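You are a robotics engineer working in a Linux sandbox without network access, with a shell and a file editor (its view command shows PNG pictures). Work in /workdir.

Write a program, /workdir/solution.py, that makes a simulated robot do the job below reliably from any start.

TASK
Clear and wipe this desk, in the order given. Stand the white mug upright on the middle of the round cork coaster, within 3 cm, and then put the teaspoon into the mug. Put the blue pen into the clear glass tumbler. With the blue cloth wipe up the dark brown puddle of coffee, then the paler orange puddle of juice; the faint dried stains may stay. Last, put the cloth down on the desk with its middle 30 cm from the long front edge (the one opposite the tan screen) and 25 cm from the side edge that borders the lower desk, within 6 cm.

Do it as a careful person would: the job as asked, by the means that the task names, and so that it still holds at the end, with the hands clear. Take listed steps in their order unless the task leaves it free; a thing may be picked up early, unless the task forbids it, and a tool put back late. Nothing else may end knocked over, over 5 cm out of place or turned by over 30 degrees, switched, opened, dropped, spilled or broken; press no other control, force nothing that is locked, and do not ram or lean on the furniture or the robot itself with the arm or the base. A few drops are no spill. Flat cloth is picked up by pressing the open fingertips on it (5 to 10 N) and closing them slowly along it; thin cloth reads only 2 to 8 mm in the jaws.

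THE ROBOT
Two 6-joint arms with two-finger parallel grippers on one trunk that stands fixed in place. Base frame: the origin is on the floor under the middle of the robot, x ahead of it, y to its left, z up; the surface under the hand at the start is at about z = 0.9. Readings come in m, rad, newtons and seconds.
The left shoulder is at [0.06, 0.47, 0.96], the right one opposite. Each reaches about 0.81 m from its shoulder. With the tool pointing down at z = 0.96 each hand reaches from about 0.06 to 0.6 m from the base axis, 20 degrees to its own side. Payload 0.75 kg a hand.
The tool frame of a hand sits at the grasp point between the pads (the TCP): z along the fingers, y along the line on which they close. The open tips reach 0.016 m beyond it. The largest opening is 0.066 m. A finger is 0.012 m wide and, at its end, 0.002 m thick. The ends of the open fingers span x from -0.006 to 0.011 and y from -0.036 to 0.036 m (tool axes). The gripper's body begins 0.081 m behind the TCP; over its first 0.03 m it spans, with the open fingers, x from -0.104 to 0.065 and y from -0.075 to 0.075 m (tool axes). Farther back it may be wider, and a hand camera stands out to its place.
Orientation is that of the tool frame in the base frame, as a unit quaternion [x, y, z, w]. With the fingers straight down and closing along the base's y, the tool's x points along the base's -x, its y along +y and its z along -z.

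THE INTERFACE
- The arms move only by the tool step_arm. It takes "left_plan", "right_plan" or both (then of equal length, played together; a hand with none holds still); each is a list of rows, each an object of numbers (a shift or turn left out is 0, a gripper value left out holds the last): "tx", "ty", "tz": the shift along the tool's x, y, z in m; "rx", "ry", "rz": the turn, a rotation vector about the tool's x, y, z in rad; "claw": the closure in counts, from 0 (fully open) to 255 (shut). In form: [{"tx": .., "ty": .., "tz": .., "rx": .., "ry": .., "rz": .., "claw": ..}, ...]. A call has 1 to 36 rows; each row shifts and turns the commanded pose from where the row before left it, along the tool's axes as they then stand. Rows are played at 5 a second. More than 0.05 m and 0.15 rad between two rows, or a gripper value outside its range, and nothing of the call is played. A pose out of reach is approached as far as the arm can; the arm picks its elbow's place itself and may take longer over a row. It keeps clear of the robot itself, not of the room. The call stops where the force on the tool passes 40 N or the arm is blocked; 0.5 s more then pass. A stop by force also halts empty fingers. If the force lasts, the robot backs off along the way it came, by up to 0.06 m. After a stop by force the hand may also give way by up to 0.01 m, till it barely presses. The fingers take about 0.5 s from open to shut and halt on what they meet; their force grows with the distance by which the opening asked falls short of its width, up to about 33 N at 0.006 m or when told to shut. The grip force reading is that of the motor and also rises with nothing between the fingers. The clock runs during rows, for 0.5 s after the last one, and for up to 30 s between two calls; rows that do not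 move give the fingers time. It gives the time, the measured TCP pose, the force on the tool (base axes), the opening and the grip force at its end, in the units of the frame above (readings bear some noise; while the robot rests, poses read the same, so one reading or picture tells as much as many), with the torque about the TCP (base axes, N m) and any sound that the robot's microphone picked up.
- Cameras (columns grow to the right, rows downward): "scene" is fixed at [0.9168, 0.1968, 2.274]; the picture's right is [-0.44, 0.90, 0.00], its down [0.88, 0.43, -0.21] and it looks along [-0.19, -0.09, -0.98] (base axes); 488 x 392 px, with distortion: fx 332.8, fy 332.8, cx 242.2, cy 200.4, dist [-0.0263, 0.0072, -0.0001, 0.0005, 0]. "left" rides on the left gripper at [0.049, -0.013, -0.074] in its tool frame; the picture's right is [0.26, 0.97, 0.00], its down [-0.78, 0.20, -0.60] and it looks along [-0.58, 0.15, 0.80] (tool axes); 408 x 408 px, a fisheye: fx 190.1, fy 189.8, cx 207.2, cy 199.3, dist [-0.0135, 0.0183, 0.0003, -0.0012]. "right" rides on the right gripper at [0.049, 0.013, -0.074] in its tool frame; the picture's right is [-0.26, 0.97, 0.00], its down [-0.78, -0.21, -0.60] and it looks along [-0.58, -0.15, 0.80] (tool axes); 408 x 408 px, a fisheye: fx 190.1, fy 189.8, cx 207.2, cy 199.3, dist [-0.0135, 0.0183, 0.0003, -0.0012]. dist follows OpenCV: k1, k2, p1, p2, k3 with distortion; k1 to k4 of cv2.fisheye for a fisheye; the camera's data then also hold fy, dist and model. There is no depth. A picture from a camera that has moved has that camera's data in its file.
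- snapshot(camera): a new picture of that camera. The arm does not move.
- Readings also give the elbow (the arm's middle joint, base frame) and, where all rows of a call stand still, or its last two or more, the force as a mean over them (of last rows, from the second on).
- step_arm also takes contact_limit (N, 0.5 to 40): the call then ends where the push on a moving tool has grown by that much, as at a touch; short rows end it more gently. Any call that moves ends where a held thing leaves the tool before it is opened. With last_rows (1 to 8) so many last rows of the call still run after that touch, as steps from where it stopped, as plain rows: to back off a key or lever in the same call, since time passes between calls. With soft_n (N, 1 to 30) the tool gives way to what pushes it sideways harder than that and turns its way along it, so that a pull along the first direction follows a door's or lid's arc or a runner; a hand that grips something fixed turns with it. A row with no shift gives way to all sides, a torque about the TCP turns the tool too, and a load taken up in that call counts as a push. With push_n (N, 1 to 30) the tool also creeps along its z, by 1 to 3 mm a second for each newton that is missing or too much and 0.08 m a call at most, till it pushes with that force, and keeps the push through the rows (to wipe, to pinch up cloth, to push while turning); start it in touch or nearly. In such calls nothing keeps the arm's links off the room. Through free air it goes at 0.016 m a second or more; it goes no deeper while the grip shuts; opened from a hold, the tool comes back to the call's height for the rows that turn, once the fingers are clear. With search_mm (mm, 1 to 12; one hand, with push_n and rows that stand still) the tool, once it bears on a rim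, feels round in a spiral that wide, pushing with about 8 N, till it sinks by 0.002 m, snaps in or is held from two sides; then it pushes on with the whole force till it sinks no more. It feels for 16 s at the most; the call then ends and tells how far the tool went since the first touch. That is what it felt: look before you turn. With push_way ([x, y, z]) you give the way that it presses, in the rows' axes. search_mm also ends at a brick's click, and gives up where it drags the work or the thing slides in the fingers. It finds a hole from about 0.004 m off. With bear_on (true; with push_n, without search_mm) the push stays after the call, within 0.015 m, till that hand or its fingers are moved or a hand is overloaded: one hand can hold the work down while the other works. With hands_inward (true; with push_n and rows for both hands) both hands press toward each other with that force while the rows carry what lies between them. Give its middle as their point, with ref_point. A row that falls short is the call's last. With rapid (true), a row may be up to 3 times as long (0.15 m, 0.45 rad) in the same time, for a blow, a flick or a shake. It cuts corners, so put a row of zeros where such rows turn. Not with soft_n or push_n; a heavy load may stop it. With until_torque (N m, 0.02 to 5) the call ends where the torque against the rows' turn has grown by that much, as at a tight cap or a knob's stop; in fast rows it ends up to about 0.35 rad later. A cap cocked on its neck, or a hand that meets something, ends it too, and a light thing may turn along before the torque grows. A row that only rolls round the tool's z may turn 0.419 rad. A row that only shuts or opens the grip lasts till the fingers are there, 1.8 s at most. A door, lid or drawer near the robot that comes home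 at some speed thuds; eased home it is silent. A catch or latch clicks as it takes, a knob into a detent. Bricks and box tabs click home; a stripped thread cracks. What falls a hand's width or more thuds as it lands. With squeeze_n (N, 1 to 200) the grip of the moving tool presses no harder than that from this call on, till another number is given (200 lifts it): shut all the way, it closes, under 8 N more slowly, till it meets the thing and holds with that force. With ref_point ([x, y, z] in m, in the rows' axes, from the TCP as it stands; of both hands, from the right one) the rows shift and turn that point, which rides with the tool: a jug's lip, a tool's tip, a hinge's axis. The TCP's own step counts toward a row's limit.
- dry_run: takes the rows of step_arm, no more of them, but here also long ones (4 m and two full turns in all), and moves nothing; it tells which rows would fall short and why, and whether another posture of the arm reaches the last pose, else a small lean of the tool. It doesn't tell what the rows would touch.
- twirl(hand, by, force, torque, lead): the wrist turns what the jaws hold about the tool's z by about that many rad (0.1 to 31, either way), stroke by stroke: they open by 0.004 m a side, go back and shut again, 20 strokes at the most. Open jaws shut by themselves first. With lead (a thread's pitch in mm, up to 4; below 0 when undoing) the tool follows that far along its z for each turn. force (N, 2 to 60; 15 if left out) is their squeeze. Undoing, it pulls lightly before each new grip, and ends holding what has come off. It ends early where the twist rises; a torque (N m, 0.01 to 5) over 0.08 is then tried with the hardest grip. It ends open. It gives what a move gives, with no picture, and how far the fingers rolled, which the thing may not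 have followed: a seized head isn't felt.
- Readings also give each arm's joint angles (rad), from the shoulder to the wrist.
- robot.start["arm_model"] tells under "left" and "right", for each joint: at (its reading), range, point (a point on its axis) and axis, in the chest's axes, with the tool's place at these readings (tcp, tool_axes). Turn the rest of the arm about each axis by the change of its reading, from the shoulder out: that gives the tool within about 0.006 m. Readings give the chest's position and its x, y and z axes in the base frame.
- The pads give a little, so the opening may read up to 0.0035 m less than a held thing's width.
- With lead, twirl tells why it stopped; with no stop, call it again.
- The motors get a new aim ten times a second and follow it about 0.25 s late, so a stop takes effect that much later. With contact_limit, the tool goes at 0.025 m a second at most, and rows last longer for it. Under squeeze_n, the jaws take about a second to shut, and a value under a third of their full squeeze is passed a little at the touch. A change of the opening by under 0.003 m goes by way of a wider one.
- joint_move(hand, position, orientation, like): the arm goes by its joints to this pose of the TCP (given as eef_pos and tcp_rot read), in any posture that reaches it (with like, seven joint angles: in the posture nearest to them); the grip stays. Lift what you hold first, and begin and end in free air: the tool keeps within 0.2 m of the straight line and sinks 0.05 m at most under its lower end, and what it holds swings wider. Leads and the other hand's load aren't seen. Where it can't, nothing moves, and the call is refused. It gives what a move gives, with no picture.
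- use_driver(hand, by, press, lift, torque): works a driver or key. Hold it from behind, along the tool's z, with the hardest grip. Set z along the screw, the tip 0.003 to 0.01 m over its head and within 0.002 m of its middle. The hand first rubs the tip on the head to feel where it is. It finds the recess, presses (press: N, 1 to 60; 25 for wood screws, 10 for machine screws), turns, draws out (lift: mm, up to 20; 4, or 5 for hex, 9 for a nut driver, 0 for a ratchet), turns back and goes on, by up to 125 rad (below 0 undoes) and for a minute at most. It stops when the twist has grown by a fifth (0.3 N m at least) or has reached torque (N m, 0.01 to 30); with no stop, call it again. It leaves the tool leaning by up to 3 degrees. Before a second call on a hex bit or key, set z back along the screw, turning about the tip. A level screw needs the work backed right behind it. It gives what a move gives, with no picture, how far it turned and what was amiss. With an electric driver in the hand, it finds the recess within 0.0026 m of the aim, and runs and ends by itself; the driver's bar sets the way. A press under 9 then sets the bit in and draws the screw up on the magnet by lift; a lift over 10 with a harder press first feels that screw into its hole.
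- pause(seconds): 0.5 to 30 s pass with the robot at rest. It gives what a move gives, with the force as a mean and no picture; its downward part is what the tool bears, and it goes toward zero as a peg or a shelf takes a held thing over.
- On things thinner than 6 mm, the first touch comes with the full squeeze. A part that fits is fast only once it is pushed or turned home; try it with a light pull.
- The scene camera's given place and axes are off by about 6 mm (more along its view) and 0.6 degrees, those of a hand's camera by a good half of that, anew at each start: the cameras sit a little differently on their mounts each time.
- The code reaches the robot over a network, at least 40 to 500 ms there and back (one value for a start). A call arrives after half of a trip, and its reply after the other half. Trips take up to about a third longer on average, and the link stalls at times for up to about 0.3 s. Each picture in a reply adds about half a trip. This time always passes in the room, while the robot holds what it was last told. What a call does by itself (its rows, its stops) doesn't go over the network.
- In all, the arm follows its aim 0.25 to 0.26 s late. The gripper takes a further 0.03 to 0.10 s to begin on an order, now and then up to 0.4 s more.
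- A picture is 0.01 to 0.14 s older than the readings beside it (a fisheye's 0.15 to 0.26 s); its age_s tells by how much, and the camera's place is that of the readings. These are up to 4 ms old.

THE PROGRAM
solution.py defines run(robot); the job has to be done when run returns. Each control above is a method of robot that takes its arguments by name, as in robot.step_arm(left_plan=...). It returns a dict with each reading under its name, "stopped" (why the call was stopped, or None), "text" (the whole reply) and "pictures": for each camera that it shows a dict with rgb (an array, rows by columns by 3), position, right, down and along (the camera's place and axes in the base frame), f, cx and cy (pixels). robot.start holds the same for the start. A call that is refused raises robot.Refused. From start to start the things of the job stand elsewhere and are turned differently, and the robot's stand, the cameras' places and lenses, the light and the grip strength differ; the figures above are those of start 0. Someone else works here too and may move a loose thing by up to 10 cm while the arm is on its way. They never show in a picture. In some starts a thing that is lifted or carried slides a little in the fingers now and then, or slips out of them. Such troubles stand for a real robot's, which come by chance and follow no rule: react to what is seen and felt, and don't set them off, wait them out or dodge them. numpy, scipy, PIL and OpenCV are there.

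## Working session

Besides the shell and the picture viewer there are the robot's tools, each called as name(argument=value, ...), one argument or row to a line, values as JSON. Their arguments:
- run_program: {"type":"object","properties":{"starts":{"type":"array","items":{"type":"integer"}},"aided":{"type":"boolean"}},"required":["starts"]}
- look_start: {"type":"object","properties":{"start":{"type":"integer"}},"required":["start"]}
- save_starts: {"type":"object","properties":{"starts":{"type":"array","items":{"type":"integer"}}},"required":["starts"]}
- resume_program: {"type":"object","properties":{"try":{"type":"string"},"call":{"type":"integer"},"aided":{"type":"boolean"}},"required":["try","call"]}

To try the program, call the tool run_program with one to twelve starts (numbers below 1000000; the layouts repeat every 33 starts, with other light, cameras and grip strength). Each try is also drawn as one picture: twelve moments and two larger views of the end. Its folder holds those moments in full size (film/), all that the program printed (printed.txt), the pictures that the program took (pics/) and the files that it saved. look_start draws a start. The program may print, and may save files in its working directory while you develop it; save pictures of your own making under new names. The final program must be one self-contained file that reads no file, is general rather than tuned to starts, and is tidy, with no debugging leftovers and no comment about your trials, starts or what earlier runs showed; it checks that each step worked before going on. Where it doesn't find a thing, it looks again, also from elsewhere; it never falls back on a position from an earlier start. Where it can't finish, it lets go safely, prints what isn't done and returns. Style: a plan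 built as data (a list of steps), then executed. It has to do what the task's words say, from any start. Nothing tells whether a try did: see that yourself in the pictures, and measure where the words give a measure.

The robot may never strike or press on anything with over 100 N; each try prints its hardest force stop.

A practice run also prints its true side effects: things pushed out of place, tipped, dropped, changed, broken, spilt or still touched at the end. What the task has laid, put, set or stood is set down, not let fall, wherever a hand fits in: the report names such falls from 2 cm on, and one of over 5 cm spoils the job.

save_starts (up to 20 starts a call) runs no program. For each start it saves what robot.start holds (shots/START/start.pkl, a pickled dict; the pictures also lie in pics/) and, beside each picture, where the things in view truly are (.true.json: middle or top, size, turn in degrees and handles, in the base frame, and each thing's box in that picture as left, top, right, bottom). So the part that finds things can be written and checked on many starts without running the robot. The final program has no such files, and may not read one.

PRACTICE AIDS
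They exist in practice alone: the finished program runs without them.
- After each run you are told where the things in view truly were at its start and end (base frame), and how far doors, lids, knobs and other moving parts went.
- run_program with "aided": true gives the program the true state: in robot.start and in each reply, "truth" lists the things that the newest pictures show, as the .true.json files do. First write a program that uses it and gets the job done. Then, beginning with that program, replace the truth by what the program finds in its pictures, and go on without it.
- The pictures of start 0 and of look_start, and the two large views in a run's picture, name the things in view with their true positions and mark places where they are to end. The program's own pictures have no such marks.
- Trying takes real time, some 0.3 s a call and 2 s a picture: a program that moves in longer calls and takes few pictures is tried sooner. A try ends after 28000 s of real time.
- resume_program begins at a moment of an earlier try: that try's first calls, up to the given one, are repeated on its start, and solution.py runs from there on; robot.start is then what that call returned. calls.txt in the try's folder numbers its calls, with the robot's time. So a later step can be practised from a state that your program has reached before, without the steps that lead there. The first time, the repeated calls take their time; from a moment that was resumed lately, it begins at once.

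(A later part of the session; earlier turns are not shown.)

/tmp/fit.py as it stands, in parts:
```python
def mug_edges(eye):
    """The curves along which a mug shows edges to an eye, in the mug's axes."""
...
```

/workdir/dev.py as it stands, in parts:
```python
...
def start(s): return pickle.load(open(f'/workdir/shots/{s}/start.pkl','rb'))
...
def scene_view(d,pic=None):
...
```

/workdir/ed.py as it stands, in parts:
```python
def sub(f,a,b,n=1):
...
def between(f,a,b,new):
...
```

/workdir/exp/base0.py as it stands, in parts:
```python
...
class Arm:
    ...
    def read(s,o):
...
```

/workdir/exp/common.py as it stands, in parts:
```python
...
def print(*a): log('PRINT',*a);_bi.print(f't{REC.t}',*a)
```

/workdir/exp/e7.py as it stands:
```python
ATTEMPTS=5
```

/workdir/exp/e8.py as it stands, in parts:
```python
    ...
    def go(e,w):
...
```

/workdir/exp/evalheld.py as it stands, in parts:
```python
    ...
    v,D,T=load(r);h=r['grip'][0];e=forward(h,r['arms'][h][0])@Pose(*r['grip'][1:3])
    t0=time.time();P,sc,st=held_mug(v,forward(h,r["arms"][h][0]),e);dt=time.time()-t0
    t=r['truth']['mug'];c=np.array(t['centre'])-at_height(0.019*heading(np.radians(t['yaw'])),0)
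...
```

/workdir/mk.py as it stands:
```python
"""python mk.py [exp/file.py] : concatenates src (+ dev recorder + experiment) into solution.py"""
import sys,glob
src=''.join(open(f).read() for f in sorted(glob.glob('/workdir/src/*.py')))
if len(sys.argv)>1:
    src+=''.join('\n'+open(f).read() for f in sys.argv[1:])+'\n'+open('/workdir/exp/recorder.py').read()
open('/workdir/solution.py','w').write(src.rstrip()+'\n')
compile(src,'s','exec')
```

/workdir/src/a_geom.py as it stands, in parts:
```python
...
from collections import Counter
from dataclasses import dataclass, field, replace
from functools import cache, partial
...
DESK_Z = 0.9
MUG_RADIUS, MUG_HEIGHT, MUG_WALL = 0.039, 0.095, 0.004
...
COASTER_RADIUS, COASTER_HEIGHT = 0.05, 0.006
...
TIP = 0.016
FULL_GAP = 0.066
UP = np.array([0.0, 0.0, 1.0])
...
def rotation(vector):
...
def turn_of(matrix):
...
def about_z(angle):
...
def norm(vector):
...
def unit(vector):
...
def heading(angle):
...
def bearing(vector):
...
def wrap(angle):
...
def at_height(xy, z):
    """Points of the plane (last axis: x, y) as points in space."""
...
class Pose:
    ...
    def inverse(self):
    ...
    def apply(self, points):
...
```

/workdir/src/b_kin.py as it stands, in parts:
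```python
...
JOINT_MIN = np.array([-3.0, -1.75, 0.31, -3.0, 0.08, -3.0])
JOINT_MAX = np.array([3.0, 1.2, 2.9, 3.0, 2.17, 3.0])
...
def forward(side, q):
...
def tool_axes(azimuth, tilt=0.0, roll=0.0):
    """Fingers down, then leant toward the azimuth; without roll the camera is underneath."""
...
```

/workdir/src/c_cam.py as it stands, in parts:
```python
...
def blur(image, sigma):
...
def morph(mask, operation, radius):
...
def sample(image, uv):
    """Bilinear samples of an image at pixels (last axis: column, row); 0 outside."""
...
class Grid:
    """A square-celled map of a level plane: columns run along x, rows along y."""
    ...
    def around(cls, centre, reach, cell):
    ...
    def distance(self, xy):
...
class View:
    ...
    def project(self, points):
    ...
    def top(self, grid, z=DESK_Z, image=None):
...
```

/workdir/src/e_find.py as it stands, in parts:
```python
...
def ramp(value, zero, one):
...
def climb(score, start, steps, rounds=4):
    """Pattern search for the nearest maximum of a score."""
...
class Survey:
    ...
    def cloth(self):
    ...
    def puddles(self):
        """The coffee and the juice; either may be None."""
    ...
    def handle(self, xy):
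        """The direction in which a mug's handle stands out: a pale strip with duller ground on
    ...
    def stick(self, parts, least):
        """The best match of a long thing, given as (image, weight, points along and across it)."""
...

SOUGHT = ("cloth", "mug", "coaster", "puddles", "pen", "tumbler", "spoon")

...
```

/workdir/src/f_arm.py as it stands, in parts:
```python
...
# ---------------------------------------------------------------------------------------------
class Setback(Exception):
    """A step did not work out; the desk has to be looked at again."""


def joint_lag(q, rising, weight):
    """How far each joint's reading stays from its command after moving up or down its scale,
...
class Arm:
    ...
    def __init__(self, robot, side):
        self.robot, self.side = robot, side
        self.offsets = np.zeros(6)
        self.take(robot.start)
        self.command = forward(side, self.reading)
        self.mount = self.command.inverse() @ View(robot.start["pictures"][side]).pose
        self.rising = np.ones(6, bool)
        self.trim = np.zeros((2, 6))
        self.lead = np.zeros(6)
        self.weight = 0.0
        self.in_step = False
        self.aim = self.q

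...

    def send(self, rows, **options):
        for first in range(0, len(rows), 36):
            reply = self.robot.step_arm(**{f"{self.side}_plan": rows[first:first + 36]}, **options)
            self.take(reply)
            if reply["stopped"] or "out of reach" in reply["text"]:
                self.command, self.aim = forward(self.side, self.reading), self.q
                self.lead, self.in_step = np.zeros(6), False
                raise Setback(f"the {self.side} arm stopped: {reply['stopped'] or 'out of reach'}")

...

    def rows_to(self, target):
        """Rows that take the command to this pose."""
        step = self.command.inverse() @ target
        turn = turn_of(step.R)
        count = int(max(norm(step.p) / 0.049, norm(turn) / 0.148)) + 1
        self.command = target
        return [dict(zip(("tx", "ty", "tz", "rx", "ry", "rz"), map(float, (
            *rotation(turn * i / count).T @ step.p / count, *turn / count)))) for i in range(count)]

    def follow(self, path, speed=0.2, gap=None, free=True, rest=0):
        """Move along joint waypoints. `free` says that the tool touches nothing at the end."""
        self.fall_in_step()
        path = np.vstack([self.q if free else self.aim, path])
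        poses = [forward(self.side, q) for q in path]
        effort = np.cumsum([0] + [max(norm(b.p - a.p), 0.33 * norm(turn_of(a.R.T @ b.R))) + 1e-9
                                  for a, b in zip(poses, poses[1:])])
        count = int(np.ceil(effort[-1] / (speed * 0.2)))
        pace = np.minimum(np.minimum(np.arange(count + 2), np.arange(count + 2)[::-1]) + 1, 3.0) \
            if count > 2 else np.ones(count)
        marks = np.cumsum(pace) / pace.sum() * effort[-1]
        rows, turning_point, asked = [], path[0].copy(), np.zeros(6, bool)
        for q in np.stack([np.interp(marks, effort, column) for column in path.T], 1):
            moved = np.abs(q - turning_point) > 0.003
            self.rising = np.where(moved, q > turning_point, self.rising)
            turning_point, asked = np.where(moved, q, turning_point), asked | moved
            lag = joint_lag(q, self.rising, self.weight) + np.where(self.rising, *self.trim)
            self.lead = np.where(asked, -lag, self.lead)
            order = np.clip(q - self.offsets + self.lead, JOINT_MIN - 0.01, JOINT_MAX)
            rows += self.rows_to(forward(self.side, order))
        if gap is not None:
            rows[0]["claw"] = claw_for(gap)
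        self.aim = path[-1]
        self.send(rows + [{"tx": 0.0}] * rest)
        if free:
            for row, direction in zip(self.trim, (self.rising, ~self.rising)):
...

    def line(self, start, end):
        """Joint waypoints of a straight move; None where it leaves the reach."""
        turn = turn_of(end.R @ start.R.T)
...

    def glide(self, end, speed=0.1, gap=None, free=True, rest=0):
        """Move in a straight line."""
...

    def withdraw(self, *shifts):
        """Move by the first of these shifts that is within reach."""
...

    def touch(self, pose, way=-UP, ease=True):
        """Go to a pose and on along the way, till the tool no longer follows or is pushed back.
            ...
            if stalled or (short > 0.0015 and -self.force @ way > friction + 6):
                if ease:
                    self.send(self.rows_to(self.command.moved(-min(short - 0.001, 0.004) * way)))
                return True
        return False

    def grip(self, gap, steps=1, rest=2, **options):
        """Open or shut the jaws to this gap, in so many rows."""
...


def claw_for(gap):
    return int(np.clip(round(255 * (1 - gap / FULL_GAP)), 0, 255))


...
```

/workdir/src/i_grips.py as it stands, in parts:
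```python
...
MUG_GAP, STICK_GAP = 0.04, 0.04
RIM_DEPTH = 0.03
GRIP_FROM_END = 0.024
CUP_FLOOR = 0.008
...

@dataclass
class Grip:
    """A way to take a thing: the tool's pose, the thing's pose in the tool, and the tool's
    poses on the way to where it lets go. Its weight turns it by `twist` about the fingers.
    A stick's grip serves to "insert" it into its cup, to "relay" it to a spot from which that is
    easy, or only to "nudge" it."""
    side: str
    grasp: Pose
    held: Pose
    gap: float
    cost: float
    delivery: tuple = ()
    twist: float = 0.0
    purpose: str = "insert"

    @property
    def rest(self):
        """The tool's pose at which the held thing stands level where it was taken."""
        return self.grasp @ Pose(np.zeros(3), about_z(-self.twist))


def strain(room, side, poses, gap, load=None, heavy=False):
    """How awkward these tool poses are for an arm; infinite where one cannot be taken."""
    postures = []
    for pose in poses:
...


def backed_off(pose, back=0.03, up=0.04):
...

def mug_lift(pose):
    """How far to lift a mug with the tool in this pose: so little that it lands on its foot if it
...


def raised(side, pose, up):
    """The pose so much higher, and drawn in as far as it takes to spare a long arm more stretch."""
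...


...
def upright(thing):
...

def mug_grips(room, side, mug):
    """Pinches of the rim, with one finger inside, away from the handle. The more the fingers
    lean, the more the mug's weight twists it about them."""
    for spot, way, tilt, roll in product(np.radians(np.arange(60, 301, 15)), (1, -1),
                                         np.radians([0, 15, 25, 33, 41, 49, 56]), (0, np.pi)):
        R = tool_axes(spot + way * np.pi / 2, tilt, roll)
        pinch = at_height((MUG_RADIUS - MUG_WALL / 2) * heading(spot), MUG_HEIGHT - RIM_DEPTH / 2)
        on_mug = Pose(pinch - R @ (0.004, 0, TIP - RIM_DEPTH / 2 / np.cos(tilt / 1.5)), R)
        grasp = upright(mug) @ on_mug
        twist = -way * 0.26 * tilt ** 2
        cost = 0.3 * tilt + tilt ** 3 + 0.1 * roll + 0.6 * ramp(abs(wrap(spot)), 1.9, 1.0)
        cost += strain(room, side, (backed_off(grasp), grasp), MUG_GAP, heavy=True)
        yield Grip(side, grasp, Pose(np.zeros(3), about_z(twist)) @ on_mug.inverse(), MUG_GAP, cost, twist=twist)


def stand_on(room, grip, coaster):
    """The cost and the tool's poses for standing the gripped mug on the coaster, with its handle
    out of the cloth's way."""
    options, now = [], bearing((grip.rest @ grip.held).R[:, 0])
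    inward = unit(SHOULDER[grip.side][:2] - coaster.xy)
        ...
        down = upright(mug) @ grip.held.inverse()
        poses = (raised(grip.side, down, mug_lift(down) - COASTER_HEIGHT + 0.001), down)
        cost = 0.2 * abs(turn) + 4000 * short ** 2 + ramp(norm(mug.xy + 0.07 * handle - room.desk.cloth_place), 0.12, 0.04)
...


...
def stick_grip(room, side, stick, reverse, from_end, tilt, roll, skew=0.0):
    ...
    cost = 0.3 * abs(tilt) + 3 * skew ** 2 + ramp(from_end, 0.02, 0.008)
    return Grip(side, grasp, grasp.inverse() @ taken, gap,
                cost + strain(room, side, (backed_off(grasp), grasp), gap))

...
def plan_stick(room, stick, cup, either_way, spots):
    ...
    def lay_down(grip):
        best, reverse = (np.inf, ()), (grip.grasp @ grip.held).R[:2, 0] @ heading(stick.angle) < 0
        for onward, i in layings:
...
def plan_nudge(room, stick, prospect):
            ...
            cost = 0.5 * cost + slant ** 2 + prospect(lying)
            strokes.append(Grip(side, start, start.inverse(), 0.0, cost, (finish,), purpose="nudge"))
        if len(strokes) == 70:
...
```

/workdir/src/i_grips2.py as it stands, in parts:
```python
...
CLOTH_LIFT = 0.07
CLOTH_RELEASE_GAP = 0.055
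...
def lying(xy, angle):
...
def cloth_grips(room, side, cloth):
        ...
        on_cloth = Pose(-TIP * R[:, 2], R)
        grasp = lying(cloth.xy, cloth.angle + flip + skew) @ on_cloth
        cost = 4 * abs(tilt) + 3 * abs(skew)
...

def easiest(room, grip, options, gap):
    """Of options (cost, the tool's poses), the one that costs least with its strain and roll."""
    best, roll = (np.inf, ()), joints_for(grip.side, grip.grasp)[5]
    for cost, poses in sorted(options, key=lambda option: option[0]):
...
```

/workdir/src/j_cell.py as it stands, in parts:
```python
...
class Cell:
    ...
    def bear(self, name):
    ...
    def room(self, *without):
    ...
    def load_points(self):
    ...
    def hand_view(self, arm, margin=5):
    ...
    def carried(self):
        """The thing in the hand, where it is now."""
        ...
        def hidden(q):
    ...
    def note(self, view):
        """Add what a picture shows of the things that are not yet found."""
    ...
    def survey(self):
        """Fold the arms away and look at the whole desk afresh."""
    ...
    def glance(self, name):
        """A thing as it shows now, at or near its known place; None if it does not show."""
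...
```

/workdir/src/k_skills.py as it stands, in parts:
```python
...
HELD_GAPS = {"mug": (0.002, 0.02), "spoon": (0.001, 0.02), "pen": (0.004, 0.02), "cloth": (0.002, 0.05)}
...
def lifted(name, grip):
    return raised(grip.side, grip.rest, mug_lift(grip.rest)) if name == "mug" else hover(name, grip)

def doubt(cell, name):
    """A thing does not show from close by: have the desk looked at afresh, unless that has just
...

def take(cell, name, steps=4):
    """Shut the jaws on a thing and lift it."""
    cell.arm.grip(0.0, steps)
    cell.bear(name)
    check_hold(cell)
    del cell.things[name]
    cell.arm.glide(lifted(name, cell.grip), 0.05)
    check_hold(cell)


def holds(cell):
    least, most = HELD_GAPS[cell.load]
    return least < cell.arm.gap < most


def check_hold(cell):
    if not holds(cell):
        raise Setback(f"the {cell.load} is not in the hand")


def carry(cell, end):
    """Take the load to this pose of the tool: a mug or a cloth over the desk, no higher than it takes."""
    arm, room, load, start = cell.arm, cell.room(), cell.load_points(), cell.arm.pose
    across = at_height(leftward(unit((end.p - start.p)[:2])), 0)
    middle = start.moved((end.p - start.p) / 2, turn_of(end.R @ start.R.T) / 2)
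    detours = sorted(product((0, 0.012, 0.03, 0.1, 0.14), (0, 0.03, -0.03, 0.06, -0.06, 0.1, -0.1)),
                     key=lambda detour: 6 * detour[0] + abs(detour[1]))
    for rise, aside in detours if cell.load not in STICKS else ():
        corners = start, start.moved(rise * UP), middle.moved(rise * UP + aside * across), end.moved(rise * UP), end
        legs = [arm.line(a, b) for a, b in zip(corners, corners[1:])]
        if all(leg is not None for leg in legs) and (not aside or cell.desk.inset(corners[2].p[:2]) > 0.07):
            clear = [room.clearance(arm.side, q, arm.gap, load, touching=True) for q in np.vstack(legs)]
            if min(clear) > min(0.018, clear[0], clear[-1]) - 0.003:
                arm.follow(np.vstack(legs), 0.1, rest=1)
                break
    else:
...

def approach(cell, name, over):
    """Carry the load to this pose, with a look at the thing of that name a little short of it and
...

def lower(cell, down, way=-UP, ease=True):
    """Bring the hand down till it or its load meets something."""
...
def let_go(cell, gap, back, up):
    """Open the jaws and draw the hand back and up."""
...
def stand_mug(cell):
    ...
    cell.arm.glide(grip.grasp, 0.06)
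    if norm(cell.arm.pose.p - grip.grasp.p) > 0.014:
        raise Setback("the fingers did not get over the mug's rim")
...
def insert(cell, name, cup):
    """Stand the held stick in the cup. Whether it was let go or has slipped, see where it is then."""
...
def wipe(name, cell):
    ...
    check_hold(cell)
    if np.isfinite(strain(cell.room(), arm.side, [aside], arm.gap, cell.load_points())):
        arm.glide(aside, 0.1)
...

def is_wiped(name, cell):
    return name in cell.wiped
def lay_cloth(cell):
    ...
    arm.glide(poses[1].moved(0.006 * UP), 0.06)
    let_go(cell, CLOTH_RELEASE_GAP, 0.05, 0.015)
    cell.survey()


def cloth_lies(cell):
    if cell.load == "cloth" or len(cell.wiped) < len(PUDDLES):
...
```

```bash
cd /workdir && cp -r src /tmp/src_before_018 && python - <<'E'
from ed import *
f='src/f_arm.py'
sub(f,'''class Setback(Exception):''','''STRETCHED = 0.85


class Setback(Exception):''')
sub(f,"        self.in_step = False\n        self.aim","        self.in_step = self.rubs = False\n        self.aim")
between(f,"    def send(self","    def rows_to",'''    def heed(self, reply):
        self.take(reply)
        if reply["stopped"] or "out of reach" in reply["text"]:
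            self.in_step = False
            raise Setback(f"the {self.side} arm stopped: {reply['stopped'] or 'out of reach'}")

    def send(self, rows):
        for first in range(0, len(rows), 36):
            self.heed(self.robot.step_arm(**{f"{self.side}_plan": rows[first:first + 36]}))

    def command_joints(self, order):
        self.command, self.in_step = forward(self.side, order), True
        self.heed(self.robot.joint_move(hand=self.side, position=self.command.p.tolist(),
                                        orientation=Rotation.from_matrix(self.command.R).as_quat().tolist(),
                                        like=np.insert(order, 2, 0.0).tolist()))

    def relax(self):
        """Command the arm to where it is: it presses no more, and its command is known."""
        self.lead, self.aim = np.zeros(6), self.q
        self.command_joints(self.reading)

''')
between(f,"    def follow(self","    def line(",'''    def paced(self, path, speed):
        """Waypoints along a path, one for each row, with a soft start and end."""
        poses = [forward(self.side, q) for q in path]
        effort = np.cumsum([0] + [max(norm(b.p - a.p), 0.33 * norm(turn_of(a.R.T @ b.R))) + 1e-9
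                                  for a, b in zip(poses, poses[1:])])
        count = int(np.ceil(effort[-1] / (speed * 0.2)))
        pace = np.minimum(np.minimum(np.arange(count + 2), np.arange(count + 2)[::-1]) + 1, 3.0) \\
            if count > 2 else np.ones(count)
        marks = np.cumsum(pace) / pace.sum() * effort[-1]
        return np.stack([np.interp(marks, effort, column) for column in path.T], 1)

    def follow(self, path, speed=0.2, gap=None, free=True, rest=0):
        """Move along joint waypoints. `free` says that the tool touches nothing at the end."""
        if not self.in_step:
            self.relax()
        turning_point = self.q if free else self.aim
        waypoints = self.paced(np.vstack([turning_point, path]), speed)
        orders, asked = [], np.zeros(6, bool)
        for q in waypoints:
            moved = np.abs(q - turning_point) > 0.003
            self.rising = np.where(moved, q > turning_point, self.rising)
            turning_point, asked = np.where(moved, q, turning_point), asked | moved
            lag = joint_lag(q, self.rising, self.weight) + np.where(self.rising, *self.trim)
            self.lead = np.where(asked, -lag, self.lead)
            orders.append(np.clip(q - self.offsets + self.lead, JOINT_MIN - 0.01, JOINT_MAX))
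        self.aim = waypoints[-1]
        self.play(waypoints, orders, gap, rest)
        if free:
            for row, direction in zip(self.trim, (self.rising, ~self.rising)):
                row += 0.7 * np.clip(self.q - self.aim, -0.015, 0.015) * (asked & direction)
            self.trim = np.clip(self.trim, -0.03, 0.03)

    def play(self, waypoints, orders, gap, rest):
        """Send joint commands as rows. On a stretched arm mere friction can read as an overload;
        once it has, such moves go by short joint moves, and the tool has to keep up with each."""
        first = 0
        if not (self.rubs and waypoints[:, 2].min() < STRETCHED):
            rows = [row for order in orders for row in self.rows_to(forward(self.side, order))]
            if gap is not None:
                rows[0]["claw"] = claw_for(gap)
            try:
                return self.send(rows + [{"tx": 0.0}] * rest)
            except Setback as stop:
                if "force" not in str(stop) or self.q[2] > STRETCHED:
                    raise
            self.rubs, first = True, np.abs(waypoints - self.q).sum(1).argmin()
        if gap is not None and abs(gap - self.gap) > 0.002:
            self.grip(gap)
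        for q, order in zip(waypoints[first:], orders[first:]):
            self.command_joints(order)
            if norm(self.pose.p - forward(self.side, q).p) > 0.03:
                self.relax()
                raise Setback(f"the {self.side} arm is blocked")

''')
sub(f,'''                if ease:
                    self.send(self.rows_to(self.command.moved(-min(short - 0.001, 0.004) * way)))
''','''                if ease:
                    self.relax()
''')
between(f,"    def grip(self","\n\ndef claw_for",'''    def grip(self, gap, steps=1):
        """Open or shut the jaws to this gap, in so many rows; go on from where a stop leaves them."""
        for _ in range(steps + 1):
            claws = np.linspace(claw_for(self.gap), claw_for(gap), steps + 1)[1:]
            with suppress(Setback):
                return self.send([{"claw": int(round(c))} for c in claws] + [{"tx": 0.0}] * 2)
            steps = max(steps // 2, 1)
        raise Setback(f"the {self.side} jaws do not move as told")
''')
sub('src/a_geom.py',"from dataclasses","from contextlib import suppress\nfrom dataclasses")

f='src/e_find.py'
sub(f,'''SOUGHT = (''','''def mug_edges(eye):
    """The curves along which a mug shows edges to an eye, in the mug's axes. The near lip comes
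    first, and each runs with the china on the same side."""
    toward, width = bearing(eye), np.arccos(min(MUG_RADIUS / norm(eye[:2]), 0.9))
    near = heading(toward + width * np.linspace(-1, 1, 14)).T
    far = -heading(toward + (np.pi - width) * np.linspace(-1, 1, 14)).T
    left, right = (np.linspace(at_height(MUG_RADIUS * near[i], 0.01), at_height(MUG_RADIUS * near[i], MUG_HEIGHT - 0.002), 14)
                   for i in (0, -1))
    lip = at_height((MUG_RADIUS - 0.0035 * (eye[2] > MUG_HEIGHT)) * near, MUG_HEIGHT)
    return np.array([lip[::-1], at_height(MUG_RADIUS * near, 0.006), left[::-1], right,
                     at_height(MUG_RADIUS * far, MUG_HEIGHT - 0.002)])


def held_mug(view, tool, expected):
    """The pose of a mug in the hand whose camera took the picture; None if it does not show.
    From the expected pose it may have slid, and swung about the pinch."""
    pinch, seen = tool.apply((0.004, 0, 0.004)), view.seen.astype(np.float32)
    light, warmth = view.tone[..., 0], view.tone[..., 1]
    china = blur(ramp(warmth, 0.08, 0.0) * ramp(warmth, -0.45, -0.3) * ramp(light, -1.1, -0.7), 1)

    def posed(state):
        R = rotation(state[2:])
        return Pose(pinch + R @ (expected.p - pinch) + state[0] * UP + state[1] * tool.R[:, 1], R @ expected.R)

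    def match(slopes, state):
        pose = posed(state)
        uv = view.project(pose.apply(mug_edges(pose.inverse().apply(view.pose.p))))
        along = np.gradient(uv, axis=1)
        length = np.linalg.norm(along, axis=-1) + 1e-9
        along /= length[..., None]
        inward, slope = along[..., ::-1] * (1, -1), sample(slopes, uv).reshape(*uv.shape, 2)
        across, lengthwise = (np.linalg.norm((way[..., None] * slope).sum(-2), axis=-1) for way in (inward, along))
        weight = np.vstack([2 * length[:1], (length * sample(seen, uv))[1:]])
        edge = (across - 1.5 * lengthwise).clip(0) / (across + 1) * sample(china, uv + 4 * inward)
        return (weight * edge).sum() / (weight.sum() + 100) - 0.015 * norm(state / (0.015, 0.005, 0.2, 0.2, 0.2)) ** 2

    coarse, fine = (partial(match, gain * np.dstack(np.gradient(blur(view.tone[..., :2] * (1, 1.5), sigma), axis=(1, 0))))
                    for sigma, gain in ((3.0, 200), (1.2, 100)))
    starts = np.random.default_rng(0).normal((-0.003, 0, 0, 0, 0), (0.01, 0.002, 0.1, 0.1, 0.2), (1500, 5))
    steps = np.array([0.003, 0.002, 0.04, 0.04, 0.06])
    fits = [climb(fine, climb(coarse, start, steps, 2)[0], steps / 3, 2) for start in sorted(starts, key=coarse)[-10:]]
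    state, score = max(fits, key=lambda fit: fit[1])
    return posed(state) if score > 0.22 else None


SOUGHT = (''')

f='src/i_grips.py'
sub(f,"RIM_DEPTH = 0.03\n","")
between(f,"@dataclass\nclass Grip","\n\ndef strain",'''@dataclass
class Grip:
    """A way to take a thing: the tool's pose, the thing's pose there and in the tool, and the
    tool's poses on the way to where it lets go. A mug is carried `lift` over the desk.
    A stick's grip serves to "insert" it into its cup, to "relay" it to a spot from which that is
    easy, or only to "nudge" it."""
    side: str
    grasp: Pose
    origin: Pose
    held: Pose
    gap: float
    cost: float
    delivery: tuple = ()
    lift: float = 0.0
    purpose: str = "insert"

    @property
    def rest(self):
        """The tool's pose at which the held thing rests where it was taken."""
        return self.origin @ self.held.inverse()
''')
between(f,"def mug_lift","def raised","")
between(f,"def mug_grips","\n\ndef stand_on",'''def mug_grips(room, side, mug):
    """Pinches of the rim, with one finger inside, away from the handle. The more the fingers lean,
    the less deep they fit in and the more the mug's weight twists it about them. The lift is so
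    small that a mug which slips lands on its foot."""
    for spot, way, tilt, roll in product(np.radians(np.arange(60, 301, 15)), (1, -1),
                                         np.radians([0, 15, 25, 33, 41, 49, 56]), (0, np.pi)):
        R, depth = tool_axes(spot + way * np.pi / 2, tilt, roll), 0.03 - 0.007 * ramp(tilt, 0.6, 1.0)
        pinch = at_height((MUG_RADIUS - MUG_WALL / 2) * heading(spot), MUG_HEIGHT - depth / 2)
        on_mug = Pose(pinch - R @ (0.004, 0, TIP - depth / 2 / np.cos(tilt / 1.5)), R)
        grasp, held = upright(mug) @ on_mug, Pose(np.zeros(3), about_z(-way * 0.26 * tilt ** 2)) @ on_mug.inverse()
        cost = 0.3 * tilt + tilt ** 3 + 0.1 * roll + 0.6 * ramp(abs(wrap(spot)), 1.9, 1.0)
        cost += strain(room, side, (backed_off(grasp), grasp), MUG_GAP, heavy=True)
        yield Grip(side, grasp, upright(mug), held, MUG_GAP, cost, lift=0.018 + 0.005 * ramp(tilt, 0.5, 1.0))
''')
sub(f,"bearing((grip.rest @ grip.held).R[:, 0])","bearing(grip.origin.R[:, 0])")
sub(f,"mug_lift(down) - COASTER_HEIGHT + 0.001","grip.lift - COASTER_HEIGHT")
sub(f,"return Grip(side, grasp, grasp.inverse() @ taken, gap,","return Grip(side, grasp, taken, grasp.inverse() @ taken, gap,")
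sub(f,"(grip.grasp @ grip.held).R[:2, 0] @ heading(stick.angle) < 0","grip.origin.R[:2, 0] @ heading(stick.angle) < 0")
sub(f,"Grip(side, start, start.inverse(), 0.0, cost,","Grip(side, start, start, Pose(np.zeros(3), np.eye(3)), 0.0, cost,")
f='src/i_grips2.py'
between(f,"        grasp = lying(cloth.xy","\n\ndef easiest",'''        origin = lying(cloth.xy, cloth.angle + flip + skew)
        grasp, cost = origin @ on_cloth, 4 * abs(tilt) + 3 * abs(skew)
        yield Grip(side, grasp, origin, on_cloth.inverse(), FULL_GAP,
                   cost + strain(room, side, (grasp.moved(CLOTH_LIFT * UP), grasp), FULL_GAP))
''')

f='src/k_skills.py'
sub(f,"mug_lift(grip.rest))","grip.lift)")
between(f,"def take(","def carry(",'''def take(cell, name, steps=4):
    """Shut the jaws on a thing and lift it."""
    cell.arm.grip(0.0, steps)
    cell.bear(name)
    if holds(cell):
        del cell.things[name]
        cell.arm.glide(lifted(name, cell.grip), 0.05)
    check_hold(cell)


def holds(cell):
    least, most = HELD_GAPS[cell.load]
    return least < cell.arm.gap < most


def check_hold(cell):
    if not holds(cell):
        raise Setback(f"the {cell.load} is not in the hand")
    if cell.load == "mug":
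        steady_mug(cell)


def steady_mug(cell):
    """See how the mug hangs in the fingers. If its foot is too low, bring it level and up again."""
    arm, grip = cell.arm, cell.grip
    seen = held_mug(cell.hand_view(arm), arm.pose, arm.pose @ grip.held)
    if seen is not None:
        grip.held = arm.pose.inverse() @ seen
    low = DESK_Z + grip.lift - arm.pose.apply(cell.load_points())[:, 2].min()
    if low > 0.006:
        level = upright(replace(cell.carried(), base=DESK_Z + grip.lift)) @ grip.held.inverse()
        arm.reach_first(level, raised(grip.side, arm.pose, low))


''')
between(f,"def approach(","def lower(",'''def short_of(cell, over):
    """A pose on the way from which the goal still shows beside the load; else the goal itself."""
    way = at_height(cell.arm.pose.p - over.p, 0)
    short = over.moved(min(0.07, norm(way)) * unit(way)) if cell.load == "mug" else backed_off(over, 0.06, 0.0)
    return short if np.isfinite(strain(cell.room(), cell.grip.side, [short], cell.arm.gap, cell.load_points())) else over


def bring_to(cell, name, plan):
    """Carry the load over the thing of that name, with a look a little short of it and another
    there, and again if it shows elsewhere. Gives the tool's poses over it and down at it."""
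    def delivery():
        cost, poses = plan(cell.room(), cell.grip, cell.things[name])
        if not np.isfinite(cost):
            raise Setback(f"the {cell.load}, as it is held, cannot be brought to the {name}")
        return poses

    for _ in range(4):
        known = cell.things[name]
        carry(cell, short_of(cell, delivery()[0]))
        seen = cell.glance(name)
        if seen is None or seen is known:
            carry(cell, delivery()[0])
            seen = cell.glance(name) or seen
        if seen is None:
            doubt(cell, name)
        if seen is None or seen is known:
            return delivery()
        cell.things[name] = seen
        if cell.load == "mug" and abs(norm(seen.xy - cell.carried().xy) - MUG_RADIUS - COASTER_RADIUS) < 0.01:
            cell.grip.lift += 0.01
            steady_mug(cell)
    raise Setback(f"the {name} does not stay in its place")


''')
sub(f,'''    if norm(cell.arm.pose.p - grip.grasp.p) > 0.014:''','''    if cell.arm.pose.apply((0, 0, TIP))[2] > grip.origin.p[2] + MUG_HEIGHT - 0.01:''')
between(f,"    if np.isfinite(strain(cell.room(), arm.side, [aside]","def is_wiped",'''    for lookout in (aside, lifted("cloth", cell.grip), cell.grip.delivery[0]):
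        if np.isfinite(strain(cell.room(), arm.side, [lookout], arm.gap, cell.load_points())):
            carry(cell, lookout)
        if (dry := is_dry(cell.puddles[name], [cell.scene_view(), cell.hand_view(arm)])) is not None:
            break
    if dry is not False:
        cell.wiped.add(name)
        del cell.things[name]


def is_dry(puddle, views):
    """Whether no wet patch is left at or around a puddle's place; None if that place is hidden."""
    grid = Grid.around(puddle.xy, 0.06, 0.002)
    shown, wet = np.zeros((2, *grid.xy.shape[:2]), bool)
    for view in views:
        tone, seen = view.top(grid)
        seen &= ~morph(tone[..., 1] < -0.15, cv2.MORPH_DILATE, 2) & (grid.distance(puddle.xy) < 0.06)
        shown |= seen
        wet |= seen & (blur(tone[..., 1], 1.5) > 0.1) & (tone[..., 0] > -1.3)
    if wet.sum() * grid.cell ** 2 > 2e-4:
        return False
    return True if shown[grid.distance(puddle.xy) < 0.035].mean() > 0.8 else None


''')
sub(f,'''    let_go(cell, CLOTH_RELEASE_GAP, 0.05, 0.015)
    cell.survey()
''','''    let_go(cell, CLOTH_RELEASE_GAP, 0.05, 0.015)
    cell.survey()
    cell.wiped -= {name for name, puddle in cell.puddles.items() if is_dry(puddle, [cell.scene]) is False}
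    cell.note(cell.scene)
''')
f='src/f_arm.py'
between(f,"    def withdraw(","    def touch(",'''    def reach_first(self, *poses):
        """Move in a straight line to the first of these poses that is within reach."""
        for pose in poses:
            path = self.line(self.pose, pose)
            if path is not None:
                return self.follow(path, 0.07)

    def withdraw(self, *shifts):
        self.reach_first(*map(self.pose.moved, shifts))

''')
E
sed -i 's/P,sc,st=held_mug(v,forward(h,r\["arms"\]\[h\]\[0\]),e);dt/P=held_mug(v,forward(h,r["arms"][h][0]),e);sc=float(P is not None);P=P or e;dt/' exp/evalheld.py
python mk.py && python exp/evalheld.py '01[56]*'; cat dev.py | head -30
```

```text
42 dt 0.6490964889526367 
mean [-3.5 -2.2  0.2 -4.1  0.2  1.1 -0.3  0.8  1. ] 
std  [4.6 4.3 7.1 3.3 2.8 3.8 2.2 1.7 0. ] 
max  [17.9 13.4 17.  11.   7.5 10.4  5.2  4.5  1. ] 
score [1.0, 1.0, 1.0, 1.0, 1.0]
import glob,pickle,json,sys,time
src=''.join(open(f).read() for f in sorted(glob.glob('/workdir/src/*.py')))
exec(compile(src,'solution','exec'))
np.set_printoptions(precision=4,suppress=True,linewidth=200)
from mont import mont
from tab import truth
def start(s): return pickle.load(open(f'/workdir/shots/{s}/start.pkl','rb'))
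def tone_img(t):
    return np.clip(np.dstack([128+t[...,0]*160-t[...,1]*300,128+t[...,0]*160+t[...,2]*300,128+t[...,0]*160+t[...,1]*300]),0,255).astype(np.uint8)
def true_desk(s):
    t=truth(s)['left desk top'];u=-heading(np.radians(t['yaw']));n=-leftward(u)
    return np.array(t['top'][:2])-0.6*u-0.52*n,u,n
ALL=sorted(int(p.split('/')[-1]) for p in glob.glob('/workdir/shots/*'))
def rd(d,h): return Pose(np.array(d[h+'_eef_pos']),Rotation.from_quat(d[h+'_tcp_rot']).as_matrix())
def qq(d,h): return np.delete(d[h+'_joint angles'],2)
def scene_view(d,pic=None):
    v=View(pic or d['pictures']['scene'])
    for h in ('left','right'): hide_arm(v,h,qq(d,h),d[h+'_finger_gap'])
    return v.balance()
def draw(v,F,scale=4,crop=None,tone=False):
    im=cv2.resize(tone_img(v.tone) if tone else np.clip(v.rgb[...,::-1]*1.25,0,255).astype(np.uint8),None,fx=scale,fy=scale,interpolation=cv2.INTER_CUBIC)
    im[cv2.resize(v.seen.astype(np.uint8),im.shape[1::-1],interpolation=cv2.INTER_NEAREST)==0,2]=90
    def pl(P,closed=False,col=(0,255,0)): cv2.polylines(im,[((v.project(P)+0.5)*scale-0.5).round().astype(np.int32)],closed,col,1)
    for k,t in F.items():
        if k in('mug','tumbler'):
            z=DESK_Z+(MUG_HEIGHT if k=='mug' else GLASS_HEIGHT);pl(at_height(t.xy+0.039*circle(40),z),True)
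            if k=='mug': pl(at_height([t.xy+r*heading(t.angle) for r in (0.04,0.078)],0.975))
        elif k in('pen','spoon'):
            a,b=t.ends();pl(at_height(np.linspace(a,b,8),0.905));pl(at_height(b+0.004*circle(8),0.905),True,(0,0,255))
        elif len(t.outline): pl(at_height(t.outline,0.902),True)
```

```bash
cd /workdir && grep -n "def relax\|def play\|def steady_mug\|def held_mug\|def short_of" src/*.py && grep -n "twist\|mug_lift\|RIM_DEPTH\|fall_in_step\|approach(" src/*.py; python mk.py exp/common.py exp/e7.py && python - <<'E'
import ast,builtins
s=open('/workdir/solution.py').read()
t=ast.parse(s)
names={n.id for n in ast.walk(t) if isinstance(n,ast.Name) and isinstance(n.ctx,ast.Load)}
defd={n.id for n in ast.walk(t) if isinstance(n,ast.Name) and isinstance(n.ctx,ast.Store)}|{n.name for n in ast.walk(t) if isinstance(n,(ast.FunctionDef,ast.ClassDef))}|{a.arg for n in ast.walk(t) if isinstance(n,ast.arguments) for a in n.args+n.kwonlyargs+[x for x in (n.vararg,n.kwarg) if x]}|{(a.asname or a.name) for n in ast.walk(t) if isinstance(n,(ast.Import,ast.ImportFrom)) for a in n.names}|{n.name for n in ast.walk(t) if isinstance(n,ast.ExceptHandler)}
print('undefined',names-defd-set(dir(builtins)))
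E
```

```text
src/e_find.py:345:def held_mug(view, tool, expected):
src/f_arm.py:68:    def relax(self):
src/f_arm.py:114:    def play(self, waypoints, orders, gap, rest):
src/k_skills.py:66:def steady_mug(cell):
src/k_skills.py:98:def short_of(cell, over):
src/i_grips.py:81:    the less deep they fit in and the more the mug's weight twists it about them. The lift is so
undefined set()
```

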